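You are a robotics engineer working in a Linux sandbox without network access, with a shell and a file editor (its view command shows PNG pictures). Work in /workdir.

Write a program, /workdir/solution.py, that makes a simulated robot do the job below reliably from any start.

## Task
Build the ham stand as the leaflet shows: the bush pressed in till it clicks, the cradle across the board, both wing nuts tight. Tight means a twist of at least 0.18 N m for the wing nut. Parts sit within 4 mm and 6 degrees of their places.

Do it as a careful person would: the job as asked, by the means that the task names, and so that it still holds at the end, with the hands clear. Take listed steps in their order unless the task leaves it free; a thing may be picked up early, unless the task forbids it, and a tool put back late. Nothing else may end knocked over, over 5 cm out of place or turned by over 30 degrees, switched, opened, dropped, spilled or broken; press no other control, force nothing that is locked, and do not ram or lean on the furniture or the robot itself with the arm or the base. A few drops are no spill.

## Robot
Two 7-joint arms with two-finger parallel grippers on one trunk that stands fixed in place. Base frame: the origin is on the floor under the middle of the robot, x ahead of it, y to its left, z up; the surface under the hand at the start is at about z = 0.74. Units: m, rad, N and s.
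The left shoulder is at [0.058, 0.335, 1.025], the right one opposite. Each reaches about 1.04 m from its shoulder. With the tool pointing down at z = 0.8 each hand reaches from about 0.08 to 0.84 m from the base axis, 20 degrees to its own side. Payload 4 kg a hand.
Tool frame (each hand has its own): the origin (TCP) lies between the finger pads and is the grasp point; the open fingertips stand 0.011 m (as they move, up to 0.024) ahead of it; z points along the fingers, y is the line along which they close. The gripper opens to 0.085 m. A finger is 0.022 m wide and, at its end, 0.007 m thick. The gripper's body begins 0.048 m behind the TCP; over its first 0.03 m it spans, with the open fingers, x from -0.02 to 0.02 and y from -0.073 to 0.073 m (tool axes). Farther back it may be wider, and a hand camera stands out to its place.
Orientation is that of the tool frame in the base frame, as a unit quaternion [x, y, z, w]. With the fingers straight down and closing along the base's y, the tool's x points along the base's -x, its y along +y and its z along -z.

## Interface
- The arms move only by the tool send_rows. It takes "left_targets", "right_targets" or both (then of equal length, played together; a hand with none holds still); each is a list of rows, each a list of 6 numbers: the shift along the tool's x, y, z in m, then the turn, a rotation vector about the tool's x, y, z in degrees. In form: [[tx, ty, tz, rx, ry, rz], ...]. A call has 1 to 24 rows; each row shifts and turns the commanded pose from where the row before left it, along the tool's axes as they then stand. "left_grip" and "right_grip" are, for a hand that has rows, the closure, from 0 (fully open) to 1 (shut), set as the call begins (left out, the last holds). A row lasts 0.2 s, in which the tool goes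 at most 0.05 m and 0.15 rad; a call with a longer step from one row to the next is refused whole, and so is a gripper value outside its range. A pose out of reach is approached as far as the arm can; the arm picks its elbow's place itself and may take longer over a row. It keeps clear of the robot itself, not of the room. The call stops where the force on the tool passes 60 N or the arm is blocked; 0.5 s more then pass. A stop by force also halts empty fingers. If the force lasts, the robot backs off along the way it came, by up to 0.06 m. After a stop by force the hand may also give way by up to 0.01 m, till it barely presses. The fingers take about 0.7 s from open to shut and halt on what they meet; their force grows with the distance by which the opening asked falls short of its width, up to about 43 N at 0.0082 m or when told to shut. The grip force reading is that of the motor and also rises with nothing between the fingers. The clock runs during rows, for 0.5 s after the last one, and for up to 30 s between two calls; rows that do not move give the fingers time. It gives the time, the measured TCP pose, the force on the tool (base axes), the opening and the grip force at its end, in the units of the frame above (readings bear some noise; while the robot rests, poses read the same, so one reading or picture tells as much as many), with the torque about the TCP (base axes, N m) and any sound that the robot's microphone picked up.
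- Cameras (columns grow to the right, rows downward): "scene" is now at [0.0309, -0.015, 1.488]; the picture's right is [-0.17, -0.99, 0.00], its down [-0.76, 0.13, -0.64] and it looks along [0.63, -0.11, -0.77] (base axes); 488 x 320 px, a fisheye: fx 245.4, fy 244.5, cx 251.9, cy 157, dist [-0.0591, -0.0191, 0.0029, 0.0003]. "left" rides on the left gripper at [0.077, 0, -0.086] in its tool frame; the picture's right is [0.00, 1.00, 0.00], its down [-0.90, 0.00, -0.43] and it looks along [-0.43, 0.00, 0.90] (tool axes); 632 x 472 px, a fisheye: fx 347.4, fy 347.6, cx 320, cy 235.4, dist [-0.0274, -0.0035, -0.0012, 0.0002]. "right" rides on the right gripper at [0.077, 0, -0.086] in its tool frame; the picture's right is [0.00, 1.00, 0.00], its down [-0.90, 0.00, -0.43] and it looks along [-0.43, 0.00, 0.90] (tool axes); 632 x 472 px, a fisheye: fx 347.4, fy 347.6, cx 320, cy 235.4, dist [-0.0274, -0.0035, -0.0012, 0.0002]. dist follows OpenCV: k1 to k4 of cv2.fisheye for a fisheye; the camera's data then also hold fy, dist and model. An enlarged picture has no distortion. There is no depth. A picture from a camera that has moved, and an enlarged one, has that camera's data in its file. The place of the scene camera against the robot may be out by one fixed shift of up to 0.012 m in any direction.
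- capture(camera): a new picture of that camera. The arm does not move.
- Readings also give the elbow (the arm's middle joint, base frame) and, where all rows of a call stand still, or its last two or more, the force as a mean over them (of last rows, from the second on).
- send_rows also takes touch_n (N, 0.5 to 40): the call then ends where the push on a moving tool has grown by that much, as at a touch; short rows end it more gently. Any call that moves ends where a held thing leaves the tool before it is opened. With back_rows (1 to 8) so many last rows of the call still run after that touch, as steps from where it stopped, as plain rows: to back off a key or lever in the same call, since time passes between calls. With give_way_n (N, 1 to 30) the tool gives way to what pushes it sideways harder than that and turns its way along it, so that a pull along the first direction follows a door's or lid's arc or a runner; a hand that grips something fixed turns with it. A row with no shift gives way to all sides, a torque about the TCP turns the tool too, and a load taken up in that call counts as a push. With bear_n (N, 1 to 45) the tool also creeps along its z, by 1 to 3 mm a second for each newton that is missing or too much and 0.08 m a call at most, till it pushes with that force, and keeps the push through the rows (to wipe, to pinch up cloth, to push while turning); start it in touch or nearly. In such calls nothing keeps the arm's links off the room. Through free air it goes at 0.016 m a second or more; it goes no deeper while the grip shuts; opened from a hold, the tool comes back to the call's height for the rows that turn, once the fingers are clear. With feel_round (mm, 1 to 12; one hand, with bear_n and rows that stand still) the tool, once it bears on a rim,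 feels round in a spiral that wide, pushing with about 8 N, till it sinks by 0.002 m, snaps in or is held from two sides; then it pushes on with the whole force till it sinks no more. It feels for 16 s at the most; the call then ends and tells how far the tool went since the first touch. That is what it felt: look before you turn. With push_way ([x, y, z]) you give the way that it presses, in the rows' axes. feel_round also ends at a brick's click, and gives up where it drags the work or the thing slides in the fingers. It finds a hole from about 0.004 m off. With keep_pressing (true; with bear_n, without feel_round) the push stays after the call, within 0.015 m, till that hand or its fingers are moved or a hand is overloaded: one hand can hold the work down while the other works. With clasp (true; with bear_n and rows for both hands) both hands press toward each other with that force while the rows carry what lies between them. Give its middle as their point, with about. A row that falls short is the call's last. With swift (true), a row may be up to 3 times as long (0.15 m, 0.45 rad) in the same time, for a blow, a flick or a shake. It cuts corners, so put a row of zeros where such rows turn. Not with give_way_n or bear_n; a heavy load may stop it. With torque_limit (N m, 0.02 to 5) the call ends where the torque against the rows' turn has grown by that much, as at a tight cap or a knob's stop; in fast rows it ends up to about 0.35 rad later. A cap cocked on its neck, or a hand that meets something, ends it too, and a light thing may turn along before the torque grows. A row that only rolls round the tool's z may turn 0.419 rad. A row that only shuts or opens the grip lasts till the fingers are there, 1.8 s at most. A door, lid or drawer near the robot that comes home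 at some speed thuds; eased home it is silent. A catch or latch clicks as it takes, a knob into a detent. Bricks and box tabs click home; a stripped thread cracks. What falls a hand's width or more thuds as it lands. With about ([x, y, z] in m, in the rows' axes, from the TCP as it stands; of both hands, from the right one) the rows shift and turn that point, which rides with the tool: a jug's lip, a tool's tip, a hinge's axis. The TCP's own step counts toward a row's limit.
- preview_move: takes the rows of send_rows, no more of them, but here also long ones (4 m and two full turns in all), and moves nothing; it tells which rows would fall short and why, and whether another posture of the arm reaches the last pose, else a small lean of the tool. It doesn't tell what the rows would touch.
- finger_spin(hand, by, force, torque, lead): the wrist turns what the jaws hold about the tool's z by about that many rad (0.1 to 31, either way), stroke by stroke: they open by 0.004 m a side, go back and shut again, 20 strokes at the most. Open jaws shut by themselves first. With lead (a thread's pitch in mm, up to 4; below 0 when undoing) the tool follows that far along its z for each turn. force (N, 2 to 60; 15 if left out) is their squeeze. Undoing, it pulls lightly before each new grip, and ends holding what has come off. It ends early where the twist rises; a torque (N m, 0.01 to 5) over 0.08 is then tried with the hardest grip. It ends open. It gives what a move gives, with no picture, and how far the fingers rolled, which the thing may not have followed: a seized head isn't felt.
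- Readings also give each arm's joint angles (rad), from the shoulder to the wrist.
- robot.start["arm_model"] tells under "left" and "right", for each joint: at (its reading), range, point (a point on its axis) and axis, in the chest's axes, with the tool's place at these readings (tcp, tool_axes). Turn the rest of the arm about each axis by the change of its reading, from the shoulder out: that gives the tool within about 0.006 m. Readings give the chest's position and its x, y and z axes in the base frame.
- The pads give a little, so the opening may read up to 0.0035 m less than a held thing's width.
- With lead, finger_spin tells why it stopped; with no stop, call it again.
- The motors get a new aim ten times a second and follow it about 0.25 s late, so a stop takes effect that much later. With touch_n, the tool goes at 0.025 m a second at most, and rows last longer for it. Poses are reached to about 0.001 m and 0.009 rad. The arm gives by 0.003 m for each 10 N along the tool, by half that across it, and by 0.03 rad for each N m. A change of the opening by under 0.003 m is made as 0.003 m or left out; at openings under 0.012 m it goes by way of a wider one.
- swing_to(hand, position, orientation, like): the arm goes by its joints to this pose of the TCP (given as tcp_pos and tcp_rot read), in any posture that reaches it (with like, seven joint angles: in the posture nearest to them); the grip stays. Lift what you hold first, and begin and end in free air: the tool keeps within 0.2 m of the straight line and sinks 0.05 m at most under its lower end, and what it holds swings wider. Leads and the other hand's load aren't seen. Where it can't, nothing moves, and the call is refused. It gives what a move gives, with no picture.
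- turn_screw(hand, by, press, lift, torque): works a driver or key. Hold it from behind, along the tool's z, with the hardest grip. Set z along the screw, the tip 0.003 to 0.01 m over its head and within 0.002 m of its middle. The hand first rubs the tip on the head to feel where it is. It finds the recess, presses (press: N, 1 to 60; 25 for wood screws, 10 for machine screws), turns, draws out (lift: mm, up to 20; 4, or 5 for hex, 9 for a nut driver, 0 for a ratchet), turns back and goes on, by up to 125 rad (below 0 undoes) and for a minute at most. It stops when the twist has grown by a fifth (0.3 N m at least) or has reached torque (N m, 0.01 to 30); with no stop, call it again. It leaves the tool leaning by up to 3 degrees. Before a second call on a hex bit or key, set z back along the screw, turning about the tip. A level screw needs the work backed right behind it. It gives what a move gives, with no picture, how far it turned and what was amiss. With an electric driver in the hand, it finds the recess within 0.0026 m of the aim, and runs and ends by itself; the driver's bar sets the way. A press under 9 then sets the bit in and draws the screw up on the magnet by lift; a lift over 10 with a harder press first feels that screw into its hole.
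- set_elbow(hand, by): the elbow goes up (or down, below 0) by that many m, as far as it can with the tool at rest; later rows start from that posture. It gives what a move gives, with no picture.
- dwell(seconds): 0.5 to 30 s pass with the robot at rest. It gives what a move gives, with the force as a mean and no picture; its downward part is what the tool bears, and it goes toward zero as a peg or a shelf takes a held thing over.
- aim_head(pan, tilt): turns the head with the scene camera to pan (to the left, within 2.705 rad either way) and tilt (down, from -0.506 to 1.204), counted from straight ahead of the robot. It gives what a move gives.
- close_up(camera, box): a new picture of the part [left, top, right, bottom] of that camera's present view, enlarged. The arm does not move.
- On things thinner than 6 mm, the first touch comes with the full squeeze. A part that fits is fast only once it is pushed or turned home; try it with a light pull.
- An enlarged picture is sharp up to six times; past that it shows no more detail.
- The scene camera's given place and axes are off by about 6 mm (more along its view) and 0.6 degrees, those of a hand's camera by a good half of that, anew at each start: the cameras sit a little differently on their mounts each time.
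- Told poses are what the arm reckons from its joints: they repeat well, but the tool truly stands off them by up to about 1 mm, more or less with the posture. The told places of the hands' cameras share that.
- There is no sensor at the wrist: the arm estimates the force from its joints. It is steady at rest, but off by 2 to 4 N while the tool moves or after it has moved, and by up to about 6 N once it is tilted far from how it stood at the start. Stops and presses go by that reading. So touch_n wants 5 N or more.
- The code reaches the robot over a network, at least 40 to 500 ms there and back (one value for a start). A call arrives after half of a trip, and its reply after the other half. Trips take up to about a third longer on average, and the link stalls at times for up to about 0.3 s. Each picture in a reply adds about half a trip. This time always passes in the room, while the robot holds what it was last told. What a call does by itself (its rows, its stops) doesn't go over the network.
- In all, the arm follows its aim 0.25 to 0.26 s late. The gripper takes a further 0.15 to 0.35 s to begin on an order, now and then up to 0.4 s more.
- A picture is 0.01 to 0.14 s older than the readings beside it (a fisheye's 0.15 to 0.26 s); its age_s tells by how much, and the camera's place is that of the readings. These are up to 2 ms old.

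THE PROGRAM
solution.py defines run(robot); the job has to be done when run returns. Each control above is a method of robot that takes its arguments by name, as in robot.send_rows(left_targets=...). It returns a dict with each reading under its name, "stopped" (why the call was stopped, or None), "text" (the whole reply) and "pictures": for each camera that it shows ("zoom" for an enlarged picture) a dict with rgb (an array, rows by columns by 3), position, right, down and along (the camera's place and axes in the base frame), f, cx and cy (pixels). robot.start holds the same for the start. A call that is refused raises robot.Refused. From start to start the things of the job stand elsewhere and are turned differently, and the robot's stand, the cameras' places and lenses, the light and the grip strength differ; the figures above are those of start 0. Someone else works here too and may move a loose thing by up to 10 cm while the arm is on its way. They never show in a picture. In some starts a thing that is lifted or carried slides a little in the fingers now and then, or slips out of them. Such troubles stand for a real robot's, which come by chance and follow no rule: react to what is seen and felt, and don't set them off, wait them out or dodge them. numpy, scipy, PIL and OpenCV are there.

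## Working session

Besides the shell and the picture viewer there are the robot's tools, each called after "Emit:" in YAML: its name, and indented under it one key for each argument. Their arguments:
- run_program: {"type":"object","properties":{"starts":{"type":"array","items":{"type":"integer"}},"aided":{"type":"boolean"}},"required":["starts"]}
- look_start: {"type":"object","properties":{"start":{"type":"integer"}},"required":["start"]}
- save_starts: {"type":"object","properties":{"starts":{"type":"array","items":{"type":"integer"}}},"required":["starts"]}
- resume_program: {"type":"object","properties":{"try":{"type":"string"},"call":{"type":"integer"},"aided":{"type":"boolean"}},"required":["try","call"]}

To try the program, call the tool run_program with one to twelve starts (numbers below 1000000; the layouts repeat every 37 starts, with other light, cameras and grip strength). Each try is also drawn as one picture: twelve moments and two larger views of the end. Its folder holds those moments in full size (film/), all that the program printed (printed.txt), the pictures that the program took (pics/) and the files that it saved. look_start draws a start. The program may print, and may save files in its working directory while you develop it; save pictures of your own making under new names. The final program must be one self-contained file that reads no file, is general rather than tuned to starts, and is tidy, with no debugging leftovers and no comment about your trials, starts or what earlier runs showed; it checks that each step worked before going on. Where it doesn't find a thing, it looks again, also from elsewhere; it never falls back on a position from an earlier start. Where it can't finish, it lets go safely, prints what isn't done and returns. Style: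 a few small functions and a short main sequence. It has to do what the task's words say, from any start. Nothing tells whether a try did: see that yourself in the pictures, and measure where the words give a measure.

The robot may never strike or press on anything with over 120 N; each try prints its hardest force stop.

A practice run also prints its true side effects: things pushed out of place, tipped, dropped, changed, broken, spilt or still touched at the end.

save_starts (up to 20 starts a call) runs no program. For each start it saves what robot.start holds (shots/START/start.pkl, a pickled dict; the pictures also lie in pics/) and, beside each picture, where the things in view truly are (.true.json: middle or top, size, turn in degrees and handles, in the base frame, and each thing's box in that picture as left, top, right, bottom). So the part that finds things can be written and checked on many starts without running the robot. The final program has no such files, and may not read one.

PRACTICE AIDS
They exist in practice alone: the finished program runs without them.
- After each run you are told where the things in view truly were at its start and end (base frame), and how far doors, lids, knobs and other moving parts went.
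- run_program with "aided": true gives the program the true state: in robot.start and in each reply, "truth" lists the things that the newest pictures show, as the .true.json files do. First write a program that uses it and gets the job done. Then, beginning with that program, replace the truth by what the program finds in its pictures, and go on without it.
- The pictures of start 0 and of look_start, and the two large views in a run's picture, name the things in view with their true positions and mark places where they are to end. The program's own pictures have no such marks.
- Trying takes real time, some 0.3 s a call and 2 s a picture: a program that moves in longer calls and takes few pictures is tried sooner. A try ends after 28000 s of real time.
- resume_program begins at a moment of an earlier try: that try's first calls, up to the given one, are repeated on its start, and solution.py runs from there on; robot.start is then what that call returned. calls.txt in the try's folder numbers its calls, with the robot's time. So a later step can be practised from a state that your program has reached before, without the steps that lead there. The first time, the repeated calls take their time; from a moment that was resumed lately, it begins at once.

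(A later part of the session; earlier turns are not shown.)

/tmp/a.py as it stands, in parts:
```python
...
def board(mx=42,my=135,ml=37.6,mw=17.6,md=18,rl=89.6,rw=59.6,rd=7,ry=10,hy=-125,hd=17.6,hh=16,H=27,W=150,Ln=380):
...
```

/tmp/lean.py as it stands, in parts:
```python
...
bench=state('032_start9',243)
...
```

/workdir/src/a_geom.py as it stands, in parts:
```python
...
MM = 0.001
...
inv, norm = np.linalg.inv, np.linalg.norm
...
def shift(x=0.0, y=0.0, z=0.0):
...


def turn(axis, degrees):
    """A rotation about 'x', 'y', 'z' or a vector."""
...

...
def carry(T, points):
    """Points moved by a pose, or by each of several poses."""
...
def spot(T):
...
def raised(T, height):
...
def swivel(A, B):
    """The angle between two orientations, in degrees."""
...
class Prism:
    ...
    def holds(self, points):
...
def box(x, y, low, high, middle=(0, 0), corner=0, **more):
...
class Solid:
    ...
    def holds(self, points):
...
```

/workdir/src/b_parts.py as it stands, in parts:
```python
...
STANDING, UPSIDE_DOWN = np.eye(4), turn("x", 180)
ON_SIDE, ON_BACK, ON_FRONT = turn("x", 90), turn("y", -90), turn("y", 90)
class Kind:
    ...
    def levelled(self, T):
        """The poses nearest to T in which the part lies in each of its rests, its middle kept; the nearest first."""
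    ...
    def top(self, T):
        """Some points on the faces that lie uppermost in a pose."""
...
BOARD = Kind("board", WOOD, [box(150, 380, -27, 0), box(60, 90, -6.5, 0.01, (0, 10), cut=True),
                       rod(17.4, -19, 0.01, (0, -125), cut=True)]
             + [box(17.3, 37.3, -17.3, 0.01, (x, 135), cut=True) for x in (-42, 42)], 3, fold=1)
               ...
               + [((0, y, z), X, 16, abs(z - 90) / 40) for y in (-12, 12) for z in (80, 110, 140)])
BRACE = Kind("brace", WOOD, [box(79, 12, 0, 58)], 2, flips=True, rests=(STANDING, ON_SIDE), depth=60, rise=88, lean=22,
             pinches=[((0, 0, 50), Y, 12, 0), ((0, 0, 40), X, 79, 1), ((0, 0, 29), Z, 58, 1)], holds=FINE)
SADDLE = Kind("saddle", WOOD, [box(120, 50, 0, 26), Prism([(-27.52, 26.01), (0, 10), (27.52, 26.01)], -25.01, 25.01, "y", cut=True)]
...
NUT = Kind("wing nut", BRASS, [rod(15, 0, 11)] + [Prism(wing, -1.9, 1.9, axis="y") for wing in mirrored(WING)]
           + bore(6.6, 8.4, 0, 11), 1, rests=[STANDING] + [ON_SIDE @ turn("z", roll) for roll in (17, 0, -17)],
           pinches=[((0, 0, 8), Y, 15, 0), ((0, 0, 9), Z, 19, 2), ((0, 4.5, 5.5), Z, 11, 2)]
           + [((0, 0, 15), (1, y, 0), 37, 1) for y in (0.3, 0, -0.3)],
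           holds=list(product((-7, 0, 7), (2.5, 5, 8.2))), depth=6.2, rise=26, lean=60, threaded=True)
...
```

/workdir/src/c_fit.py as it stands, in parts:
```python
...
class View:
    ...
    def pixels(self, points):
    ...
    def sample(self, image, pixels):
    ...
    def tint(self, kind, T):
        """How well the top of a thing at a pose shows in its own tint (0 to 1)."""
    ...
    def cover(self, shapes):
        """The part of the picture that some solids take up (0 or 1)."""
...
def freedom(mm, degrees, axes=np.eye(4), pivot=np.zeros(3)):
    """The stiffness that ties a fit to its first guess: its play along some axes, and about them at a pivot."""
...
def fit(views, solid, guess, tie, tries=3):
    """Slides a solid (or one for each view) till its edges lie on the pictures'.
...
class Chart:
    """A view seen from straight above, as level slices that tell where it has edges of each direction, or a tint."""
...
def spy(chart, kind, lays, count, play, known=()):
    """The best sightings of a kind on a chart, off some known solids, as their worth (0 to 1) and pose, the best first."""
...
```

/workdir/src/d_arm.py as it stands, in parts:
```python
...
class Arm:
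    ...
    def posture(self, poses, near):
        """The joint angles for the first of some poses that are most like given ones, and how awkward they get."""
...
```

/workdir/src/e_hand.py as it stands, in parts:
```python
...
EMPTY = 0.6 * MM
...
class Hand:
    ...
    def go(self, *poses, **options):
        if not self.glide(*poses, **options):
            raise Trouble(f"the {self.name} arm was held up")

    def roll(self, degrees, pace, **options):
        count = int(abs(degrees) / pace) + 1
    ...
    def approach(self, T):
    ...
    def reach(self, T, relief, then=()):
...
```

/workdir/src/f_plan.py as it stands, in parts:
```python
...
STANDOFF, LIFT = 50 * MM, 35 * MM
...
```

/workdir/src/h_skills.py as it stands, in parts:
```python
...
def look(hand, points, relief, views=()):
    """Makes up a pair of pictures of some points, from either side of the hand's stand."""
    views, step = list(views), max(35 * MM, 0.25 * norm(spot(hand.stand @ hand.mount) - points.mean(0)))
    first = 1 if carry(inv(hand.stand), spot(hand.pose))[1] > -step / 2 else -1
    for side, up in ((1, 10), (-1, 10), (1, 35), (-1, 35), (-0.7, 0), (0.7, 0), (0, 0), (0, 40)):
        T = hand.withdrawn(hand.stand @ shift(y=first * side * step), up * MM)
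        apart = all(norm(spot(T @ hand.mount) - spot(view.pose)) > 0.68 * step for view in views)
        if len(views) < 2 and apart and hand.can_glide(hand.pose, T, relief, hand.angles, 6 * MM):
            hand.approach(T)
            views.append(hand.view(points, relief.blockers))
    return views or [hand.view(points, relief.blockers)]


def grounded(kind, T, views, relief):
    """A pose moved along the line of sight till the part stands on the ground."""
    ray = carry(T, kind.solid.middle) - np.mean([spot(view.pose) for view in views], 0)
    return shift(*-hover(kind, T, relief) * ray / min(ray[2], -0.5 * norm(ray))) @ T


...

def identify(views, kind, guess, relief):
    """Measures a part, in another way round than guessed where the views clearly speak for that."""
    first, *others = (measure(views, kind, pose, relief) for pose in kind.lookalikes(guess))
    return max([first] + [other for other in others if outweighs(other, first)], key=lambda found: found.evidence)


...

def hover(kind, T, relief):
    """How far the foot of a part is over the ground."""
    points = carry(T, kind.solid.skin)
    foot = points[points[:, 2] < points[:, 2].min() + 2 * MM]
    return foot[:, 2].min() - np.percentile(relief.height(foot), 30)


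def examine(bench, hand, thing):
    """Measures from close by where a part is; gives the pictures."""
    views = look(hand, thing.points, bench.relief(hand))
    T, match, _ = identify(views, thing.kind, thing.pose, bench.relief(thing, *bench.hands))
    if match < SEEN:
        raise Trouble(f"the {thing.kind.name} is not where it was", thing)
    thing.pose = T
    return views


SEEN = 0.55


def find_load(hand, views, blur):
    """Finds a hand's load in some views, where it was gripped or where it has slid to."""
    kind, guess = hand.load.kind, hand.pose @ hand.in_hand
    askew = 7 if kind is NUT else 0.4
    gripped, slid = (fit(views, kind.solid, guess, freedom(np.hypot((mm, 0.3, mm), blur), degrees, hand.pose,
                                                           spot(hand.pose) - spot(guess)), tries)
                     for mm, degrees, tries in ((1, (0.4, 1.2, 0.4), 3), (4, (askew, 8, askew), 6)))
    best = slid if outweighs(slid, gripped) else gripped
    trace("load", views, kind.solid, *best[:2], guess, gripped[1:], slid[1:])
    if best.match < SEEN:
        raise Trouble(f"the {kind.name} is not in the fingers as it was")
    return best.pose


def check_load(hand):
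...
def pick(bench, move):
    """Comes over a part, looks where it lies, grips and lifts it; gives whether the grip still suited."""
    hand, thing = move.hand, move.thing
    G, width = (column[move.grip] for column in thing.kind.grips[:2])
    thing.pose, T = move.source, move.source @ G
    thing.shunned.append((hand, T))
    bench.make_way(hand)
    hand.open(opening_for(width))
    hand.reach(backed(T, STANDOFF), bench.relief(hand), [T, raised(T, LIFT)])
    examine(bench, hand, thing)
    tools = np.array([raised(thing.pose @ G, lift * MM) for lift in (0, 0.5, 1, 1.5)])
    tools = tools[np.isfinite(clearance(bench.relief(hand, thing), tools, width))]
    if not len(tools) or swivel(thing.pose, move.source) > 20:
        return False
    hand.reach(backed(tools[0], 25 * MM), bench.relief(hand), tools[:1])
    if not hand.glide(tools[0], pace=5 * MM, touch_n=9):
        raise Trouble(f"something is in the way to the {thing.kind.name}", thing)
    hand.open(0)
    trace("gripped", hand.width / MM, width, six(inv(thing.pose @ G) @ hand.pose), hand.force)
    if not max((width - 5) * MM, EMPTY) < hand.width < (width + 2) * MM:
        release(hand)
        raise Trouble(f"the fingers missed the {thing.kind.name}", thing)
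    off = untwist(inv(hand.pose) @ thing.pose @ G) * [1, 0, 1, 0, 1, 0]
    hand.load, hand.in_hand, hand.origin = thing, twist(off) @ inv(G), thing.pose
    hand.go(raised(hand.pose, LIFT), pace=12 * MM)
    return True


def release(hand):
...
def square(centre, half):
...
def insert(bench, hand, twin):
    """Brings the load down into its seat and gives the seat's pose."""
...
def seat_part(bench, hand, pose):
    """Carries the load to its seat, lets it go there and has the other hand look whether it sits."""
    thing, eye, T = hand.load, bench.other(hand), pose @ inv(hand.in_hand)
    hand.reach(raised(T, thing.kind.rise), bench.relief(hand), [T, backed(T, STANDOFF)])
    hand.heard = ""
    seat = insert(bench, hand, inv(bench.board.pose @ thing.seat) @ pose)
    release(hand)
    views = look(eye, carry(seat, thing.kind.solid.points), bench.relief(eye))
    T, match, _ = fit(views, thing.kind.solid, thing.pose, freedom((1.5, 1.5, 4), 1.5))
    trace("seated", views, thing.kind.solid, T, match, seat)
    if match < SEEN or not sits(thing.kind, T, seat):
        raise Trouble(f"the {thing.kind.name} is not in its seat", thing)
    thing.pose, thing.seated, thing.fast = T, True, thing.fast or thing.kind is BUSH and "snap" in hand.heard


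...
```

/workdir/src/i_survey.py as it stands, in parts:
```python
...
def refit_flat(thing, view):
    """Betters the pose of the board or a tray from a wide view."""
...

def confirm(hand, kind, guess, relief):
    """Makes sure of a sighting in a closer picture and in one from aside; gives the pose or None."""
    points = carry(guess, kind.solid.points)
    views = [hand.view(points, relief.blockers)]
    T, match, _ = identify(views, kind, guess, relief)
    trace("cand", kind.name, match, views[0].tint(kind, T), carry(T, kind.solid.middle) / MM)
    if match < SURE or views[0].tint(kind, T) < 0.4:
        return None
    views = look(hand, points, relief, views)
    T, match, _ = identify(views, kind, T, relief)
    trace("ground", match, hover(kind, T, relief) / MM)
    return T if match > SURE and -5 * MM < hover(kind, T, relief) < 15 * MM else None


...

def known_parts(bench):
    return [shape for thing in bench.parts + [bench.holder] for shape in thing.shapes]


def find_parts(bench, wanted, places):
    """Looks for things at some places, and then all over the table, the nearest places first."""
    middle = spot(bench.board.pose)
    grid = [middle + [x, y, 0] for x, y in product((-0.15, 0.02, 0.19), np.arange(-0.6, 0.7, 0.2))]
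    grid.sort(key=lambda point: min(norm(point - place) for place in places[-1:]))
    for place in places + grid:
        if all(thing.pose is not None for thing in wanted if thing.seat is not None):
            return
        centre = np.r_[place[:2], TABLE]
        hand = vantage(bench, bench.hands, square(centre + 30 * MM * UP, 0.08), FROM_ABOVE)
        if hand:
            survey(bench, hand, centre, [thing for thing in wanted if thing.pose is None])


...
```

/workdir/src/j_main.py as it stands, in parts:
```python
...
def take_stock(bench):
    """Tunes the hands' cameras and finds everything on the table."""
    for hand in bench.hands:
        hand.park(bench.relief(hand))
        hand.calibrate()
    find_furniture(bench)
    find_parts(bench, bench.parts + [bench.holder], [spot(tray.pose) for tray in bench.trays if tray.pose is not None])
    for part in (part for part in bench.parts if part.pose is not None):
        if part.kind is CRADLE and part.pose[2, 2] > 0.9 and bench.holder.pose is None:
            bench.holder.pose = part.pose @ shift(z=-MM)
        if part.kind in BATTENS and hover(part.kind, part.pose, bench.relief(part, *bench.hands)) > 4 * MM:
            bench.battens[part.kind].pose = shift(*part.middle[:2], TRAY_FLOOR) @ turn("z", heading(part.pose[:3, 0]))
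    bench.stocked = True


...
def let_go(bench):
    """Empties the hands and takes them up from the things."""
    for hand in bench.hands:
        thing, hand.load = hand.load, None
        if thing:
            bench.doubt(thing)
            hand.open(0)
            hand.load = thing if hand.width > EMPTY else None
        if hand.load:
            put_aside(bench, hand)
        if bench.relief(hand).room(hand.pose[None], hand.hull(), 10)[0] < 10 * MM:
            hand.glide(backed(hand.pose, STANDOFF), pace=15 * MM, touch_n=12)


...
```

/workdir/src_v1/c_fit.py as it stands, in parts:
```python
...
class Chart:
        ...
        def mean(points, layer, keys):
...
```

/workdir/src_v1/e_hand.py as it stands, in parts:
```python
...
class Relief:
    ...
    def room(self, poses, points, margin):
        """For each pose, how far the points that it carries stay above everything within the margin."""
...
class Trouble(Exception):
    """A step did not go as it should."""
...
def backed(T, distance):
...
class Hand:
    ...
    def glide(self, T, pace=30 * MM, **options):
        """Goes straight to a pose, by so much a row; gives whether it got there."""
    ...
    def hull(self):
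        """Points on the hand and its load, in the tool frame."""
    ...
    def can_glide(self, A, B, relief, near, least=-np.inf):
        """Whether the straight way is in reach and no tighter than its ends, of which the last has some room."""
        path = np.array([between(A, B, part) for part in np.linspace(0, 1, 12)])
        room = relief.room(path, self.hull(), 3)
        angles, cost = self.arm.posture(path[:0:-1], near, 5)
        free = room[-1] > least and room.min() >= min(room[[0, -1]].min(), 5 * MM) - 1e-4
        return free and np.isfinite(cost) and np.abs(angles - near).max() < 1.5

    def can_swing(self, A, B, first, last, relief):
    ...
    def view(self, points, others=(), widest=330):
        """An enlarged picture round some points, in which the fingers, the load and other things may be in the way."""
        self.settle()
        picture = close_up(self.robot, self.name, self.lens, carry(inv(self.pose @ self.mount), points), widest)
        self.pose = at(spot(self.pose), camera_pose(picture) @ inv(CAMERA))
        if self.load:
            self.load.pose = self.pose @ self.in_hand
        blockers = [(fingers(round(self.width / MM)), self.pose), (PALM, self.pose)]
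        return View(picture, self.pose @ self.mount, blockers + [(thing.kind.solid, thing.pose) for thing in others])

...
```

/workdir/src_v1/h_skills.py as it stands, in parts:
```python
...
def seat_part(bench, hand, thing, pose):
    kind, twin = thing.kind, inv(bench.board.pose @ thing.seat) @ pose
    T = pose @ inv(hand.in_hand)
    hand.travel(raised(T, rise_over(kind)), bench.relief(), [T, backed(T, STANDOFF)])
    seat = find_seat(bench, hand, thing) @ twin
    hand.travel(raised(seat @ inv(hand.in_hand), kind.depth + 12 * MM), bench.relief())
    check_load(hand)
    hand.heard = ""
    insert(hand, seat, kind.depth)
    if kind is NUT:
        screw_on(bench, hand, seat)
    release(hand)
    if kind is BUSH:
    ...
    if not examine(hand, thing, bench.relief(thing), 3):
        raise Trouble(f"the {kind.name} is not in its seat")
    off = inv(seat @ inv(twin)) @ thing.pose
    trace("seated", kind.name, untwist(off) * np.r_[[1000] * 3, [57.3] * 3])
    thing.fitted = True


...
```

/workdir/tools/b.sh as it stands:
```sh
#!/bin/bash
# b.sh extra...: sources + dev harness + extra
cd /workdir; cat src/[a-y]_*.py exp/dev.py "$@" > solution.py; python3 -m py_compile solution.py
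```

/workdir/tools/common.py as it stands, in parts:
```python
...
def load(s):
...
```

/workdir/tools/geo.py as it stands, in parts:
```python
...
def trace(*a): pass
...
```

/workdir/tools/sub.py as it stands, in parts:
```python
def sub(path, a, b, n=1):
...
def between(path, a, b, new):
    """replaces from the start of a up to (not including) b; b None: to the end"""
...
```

```bash
cd /workdir && python3 - <<'E'
import sys; sys.path.insert(0,'tools')
from sub import sub, between
sub('src/b_parts.py','''[box(79, 12, 0, 58)], 2, flips=True, rests=(STANDING, ON_SIDE), depth=60, rise=88, lean=22,
''','''[box(78.8, 11.5, 0.25, 57.75)], 2, flips=True, rests=(STANDING, ON_SIDE), rounded=True,
             depth=60, rise=88, lean=22,
''')
# ---- paths are checked at two margins
sub('src/e_hand.py','''        room = relief.room(path, self.hull(), 3)
        angles, cost = self.arm.posture(path[:0:-1], near)
        free = room[-1] > least and room.min() >= min(room[[0, -1]].min(), 5 * MM) - 1e-4
        return free and np.isfinite(cost) and np.abs(angles - near).max() < 1.5
''','''        rooms = [relief.room(path, self.hull(), margin) for margin in (0, 3)]
        angles, cost = self.arm.posture(path[:0:-1], near)
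        free = rooms[1][-1] > least and all(room.min() >= min(room[[0, -1]].min(), 5 * MM) - 1e-4 for room in rooms)
        return free and np.isfinite(cost) and np.abs(angles - near).max() < 1.5
''')
sub('src/e_hand.py','''        if not self.glide(*poses, **options):
            raise Trouble(f"the {self.name} arm was held up")

    def roll''','''        if not (self.glide(*poses, **options) or self.parted and self.glide(*poses, **options)):
            raise Trouble(f"the {self.name} arm was held up")

    def roll''')
sub('src/e_hand.py','''        if self.load:
            self.load.pose = self.pose @ self.in_hand
            if self.width < EMPTY or "left the tool" in str(reply.get("stopped")):
''','''        self.parted = "left the tool" in str(reply.get("stopped"))
        if self.load:
            self.load.pose = self.pose @ self.in_hand
            if self.width < EMPTY or self.parted:
''')
sub('src/h_skills.py','''            hand.approach(T)
            views.append(''','''            hand.glide(T)
            views.append(''')
sub('src/h_skills.py','''    hand.reach(backed(tools[0], 25 * MM), bench.relief(hand), tools[:1])
''','''    hand.reach(backed(tools[0], STANDOFF), bench.relief(hand), tools[:1])
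''')
sub('src/h_skills.py','''    release(hand)
    views = look(eye, carry(seat, thing.kind.solid.points), bench.relief(eye))
''','''    bench.doubt(thing)
    release(hand)
    views = look(eye, carry(seat, thing.kind.solid.points), bench.relief(eye))
''')
sub('src/h_skills.py','''is not in its seat", thing)
''','''is not in its seat")
    bench.doubts.remove(thing)
''')
# ---- things that lie on others
between('src/h_skills.py','def grounded(','def identify(','''def hover(kind, T, relief):
    """How far a part is over the ground under its foot, and over the highest thing under it."""
    points = carry(T, kind.solid.skin)
    gaps = points[:, 2] - relief.height(points)
    return np.percentile(gaps[points[:, 2] < points[:, 2].min() + 2 * MM], 70), np.percentile(gaps, 1)


def grounded(kind, T, views, relief):
    """A pose moved along the line of sight till the part stands on the ground, and till it rests on what is under it."""
    ray = carry(T, kind.solid.middle) - np.mean([spot(view.pose) for view in views], 0)
    return [shift(*-gap * ray / min(ray[2], -0.5 * norm(ray))) @ T for gap in np.clip(hover(kind, T, relief), -0.03, 0.03)]


def measure(views, kind, guess, relief):
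    """Fits a part that lies about there to some views: level on the ground, else level, else leaning in any way."""
    middle, level = carry(guess, kind.solid.middle), kind.levelled(guess)[0]
    low, high = grounded(kind, level, views, relief)
    leaning = [grounded(kind, shift(*middle) @ turn(turn("z", bearing)[:3, 0], lean) @ shift(*-middle) @ guess, views, relief)[1]
               for lean, bearing in product((11, 24), range(0, 360, 45))]
    ways = [([low], 3, (4, 4, 0.3), (0.05, 0.05, 4), 0, 0.97), ([level, high], 2, 4, (0.05, 0.05, 4), 0.04, 0.93),
            ([guess], 3, 4, 6, 0.19, 0.78), (leaning, 1, 3, 4, 0.2, 0.7)]
    best, lead = None, -1
    for starts, tries, mm, degrees, doubt, enough in ways:
        if lead < enough:
            found = max((fit(views, kind.solid, T, freedom(mm, degrees, pivot=T[:3, :3] @ kind.solid.middle), tries)
                         for T in starts), key=lambda found: found.evidence)
            if found.match - doubt > lead:
                best, lead = found, found.match - doubt
    level = kind.levelled(best.pose)[0]
    trace("measure", views, kind.solid, *best[:2], guess)
    return best._replace(pose=level) if kind is NUT and swivel(level, best.pose) < 10 else best


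''')
between('src/h_skills.py','''def hover(kind, T, relief):
    """How far the foot''','def examine(','')
sub('src/j_main.py','hover(part.kind, part.pose, bench.relief(part, *bench.hands)) > 4 * MM','hover(part.kind, part.pose, bench.relief(part, *bench.hands))[0] > 4 * MM')
between('src/i_survey.py','def confirm(','def known_parts(','''def confirm(bench, hand, kind, guess):
    """Makes sure of a sighting in a closer picture and in one from aside; gives the pose or None."""
    points, relief = carry(guess, kind.solid.points), bench.relief(hand)
    views = [hand.view(points, relief.blockers)]
    T, match, _ = identify(views, kind, guess, relief)
    trace("cand", kind.name, match, views[0].tint(kind, T), carry(T, kind.solid.middle) / MM)
    if match < SURE or views[0].tint(kind, T) < 0.4:
        return None
    T, match, _ = identify(look(hand, points, relief, views), kind, T, relief)
    over_ground, over_things = hover(kind, T, relief)
    trace("ground", match, over_ground / MM, over_things / MM, in_board(bench.board, kind, T))
    return T if match > SURE and over_ground > -5 * MM and over_things < 15 * MM and not in_board(bench.board, kind, T) else None


def in_board(board, kind, T):
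    """Whether a pose would put a part well into the wood of the board."""
    points = carry(inv(board.pose) @ raised(T, 3 * MM), kind.solid.points)
    return BOARD.solid.holds(points + square(np.zeros(3), 3 * MM)[:, None]).all(0).any()


SURE = 0.65


def survey(bench, hand, centre, wanted):
    """Looks for the wanted things round a place, the big ones first. One that was lost may lie on others."""
    view = hand.view(square(centre, 0.2), widest=420)
    for tray in bench.trays:
        if tray.pose is not None and norm(spot(tray.pose) - centre) < 0.05:
            tray.pose = refit_flat(tray, view)
    chart = Chart(view, centre, 0.27, 1.2 * MM)
    for kind in sorted({thing.kind for thing in wanted}, key=lambda kind: -kind.solid.size):
        lays = [raised(poses, height * MM) for poses in kind.lays(np.clip(0.4 / kind.solid.size, 3, 15))
                for height in (6, 27)[:1 + bench.stocked]]
        doubts = 0
        for worth, guess in spy(chart, kind, lays, 6, 3, rivals(bench, kind)):
            missing = [thing for thing in wanted if thing.kind is kind and thing.pose is None]
            trace("worth", kind.name, worth, spot(guess) / MM) if missing and (worth > 0.4 or not doubts) else None
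            if not missing or worth < 0.5 or doubts == 3:
                break
            taken = view.sample(view.cover(rivals(bench, kind)), view.pixels(kind.top(guess))[None])
            if taken.mean() < 0.4 and hover(kind, guess, bench.relief(hand))[0] > -12 * MM:
                missing[0].pose = confirm(bench, hand, kind, guess)
                doubts += missing[0].pose is None


''')
between('src/i_survey.py','def known_parts(','def find_parts(','''def rivals(bench, kind):
    """The shapes of the known things that a sighting of this kind must not be on."""
    return [shape for thing in bench.parts + [bench.holder] for shape in thing.shapes
            if thing.kind is kind or thing.seated or not bench.stocked]


''')
E
grep -n "hover\|known_parts" src/*.py tools/*.py | cut -c1-140
```

```text
src/h_skills.py:53:def hover(kind, T, relief):
src/h_skills.py:63:    return [shift(*-gap * ray / min(ray[2], -0.5 * norm(ray))) @ T for gap in np.clip(hover(kind, T, relief), -0.03, 0.03
src/i_survey.py:72:    over_ground, over_things = hover(kind, T, relief)
src/i_survey.py:103:            if taken.mean() < 0.4 and hover(kind, guess, bench.relief(hand))[0] > -12 * MM:
src/j_main.py:15:        if part.kind in BATTENS and hover(part.kind, part.pose, bench.relief(part, *bench.hands))[0] > 4 * MM:
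```

```bash
cd /workdir && ls && wc -l src/*.py && cat tools/res.sh && cat exp/r1.py exp/dev.py
```

```text
__pycache__
exp
pics
runs
shots
solution.py
src
src_bak32
src_v1
src_v2
start0
tools
view
  216 src/a_geom.py
  162 src/b_parts.py
  259 src/c_fit.py
   85 src/d_arm.py
  319 src/e_hand.py
   84 src/f_plan.py
   57 src/g_bench.py
  435 src/h_skills.py
  144 src/i_survey.py
   88 src/j_main.py
 1849 total
#!/bin/bash
# res.sh RUN CALL [harness]: build solution.py resuming from a state (no args: from the start)
cd /workdir
if [ -n "$1" ] && [ "$1" != "-" ]; then d=$(ls -d /workdir/runs/$1* | tail -1); echo "RESUME='$d/state_$2.pkl'" > exp/_resume.py; else echo "RESUME=None" > exp/_resume.py; fi
tools/b.sh ${3:-exp/r1.py} exp/_resume.py
RESUME = None
_advance = advance
def advance(bench, part):
    save_state(bench, part.kind.name); return _advance(bench, part)
def run(robot):
    global print
    robot = Proxy(robot); print = lambda *a, **k: _print(*a, **k) if k else None
    try:
        if RESUME: bench = load_state(robot, RESUME); bench.stocked = True
        else:
            bench = Bench(robot); bench.first = robot.start
        if 'hook' in globals(): hook(bench)
        build(bench)
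        log('DONE', [p.kind.name for p in bench.undone])
    except Exception:
        log(traceback.format_exc())
_print = print


# ================= development harness (never in the final program)
import pickle, os, time, traceback
np.set_printoptions(suppress=True, linewidth=160, precision=2)
LOG = open('log.txt', 'w'); COUNT = [0, 0.0]; NPIC = [0]
def log(*a): print('[%d %.0fs]' % tuple(COUNT), *[('%.2f' % x if isinstance(x, float) else x) for x in a], file=LOG, flush=True)
def six(T):
    u = untwist(T); return np.round(np.r_[u[:3] * 1000, np.degrees(u[3:])], 2)
def trace(tag, *a):
    if a and isinstance(a[0], list) and a[0] and isinstance(a[0][0], View):
        views, solid, T, match, guess = a[:5]
        NPIC[0] += 1; ims = []
        for v in views:
            im = v.rgb.copy(); e = Edges(v, solid, T)
            for p, g in zip(e.origin, e.found(T)):
                cv2.circle(im, (int(p[0] * 16), int(p[1] * 16)), 18, (0, 255, 0) if g > .6 else (255, 0, 0), -1, cv2.LINE_AA, 4)
            ims.append(cv2.resize(im, (632, 632)))
        cv2.imwrite('v%03d_%s.jpg' % (NPIC[0], tag), np.hstack(ims)[..., ::-1])
        names = {id(k.solid): k.name for k in globals().values() if isinstance(k, Kind)}
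        pickle.dump(dict(tag=tag, kind=names.get(id(solid)), T=T, guess=guess, match=match, views=[dict(jpg=cv2.imencode('.png', v.rgb)[1], f=v.f, centre=v.centre, pose=v.pose,
            blockers=[(names.get(id(s), 'body' if s is PALM else 'BODY' if s is BODY else round(2 * (s.high[1] * 1000 - 36))), P) for s, P in v.blockers]) for v in views]), open('v%03d.pkl' % NPIC[0], 'wb'))
        m = solid.middle
        log('v%03d' % NPIC[0], tag, names.get(id(solid)), 'match %.2f' % match, 'moved', (carry(T, m) - carry(guess, m)) * 1000, six(T @ inv(guess))[3:], 'at', np.round(spot(T) * 1000, 1), *a[5:])
    else:
        log(tag, *a)
class Proxy:
    def __init__(s, robot): s.r = robot; s.start = robot.start; s.Refused = robot.Refused
    def __getattr__(s, name):
        def call(**k):
            try: r = getattr(s.r, name)(**k)
            except s.r.Refused as e:
                log('REFUSED', name, str(e)[:300]); raise
            COUNT[0] += 1; COUNT[1] = r.get('clock', COUNT[1])
            snd = [l for l in r['text'].split('\n') if 'sound' in l.lower() or 'heard' in l.lower()]
            if snd: log('   SOUND', snd)
            if r.get('stopped') and 'as much as was asked' not in r['stopped']: log('   STOP', name, r['stopped'])
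            return r
        return call
def save_state(bench, tag):
    hs = [dict(mount=h.mount, stand=h.stand, drift=h.drift, pose=h.pose, angles=h.angles, width=h.width, load=bench.parts.index(h.load) if h.load else None, in_hand=h.in_hand) for h in bench.hands]
    pickle.dump(dict(start=bench.first, count=list(COUNT), hands=hs, things=[(t.pose, t.seated, t.fast) for t in bench.things]), open('state_%d.pkl' % COUNT[0], 'wb'))
    log('STATE', tag, rss(), 'cpu %.0f' % time.process_time())
def load_state(robot, path):
    st = pickle.load(open(path, 'rb')); now = robot.start; robot.start = st['start']
    bench = Bench(robot); bench.first = st['start']; COUNT[:] = st['count']
    now = robot.dwell(seconds=0.5)
    for h, s in zip(bench.hands, st['hands']):
        h.mount = s['mount']; h.stand = s.get('stand'); h.drift = s.get('drift', np.eye(4)); h.in_hand = s['in_hand']; h.load = None if s['load'] is None else bench.parts[s['load']]; h.note(now)
    for t, (p, f, *g) in zip(bench.things, st['things']): t.pose, t.seated, t.fast = p, f, g[0] if g else t.fast or f
    return bench
```

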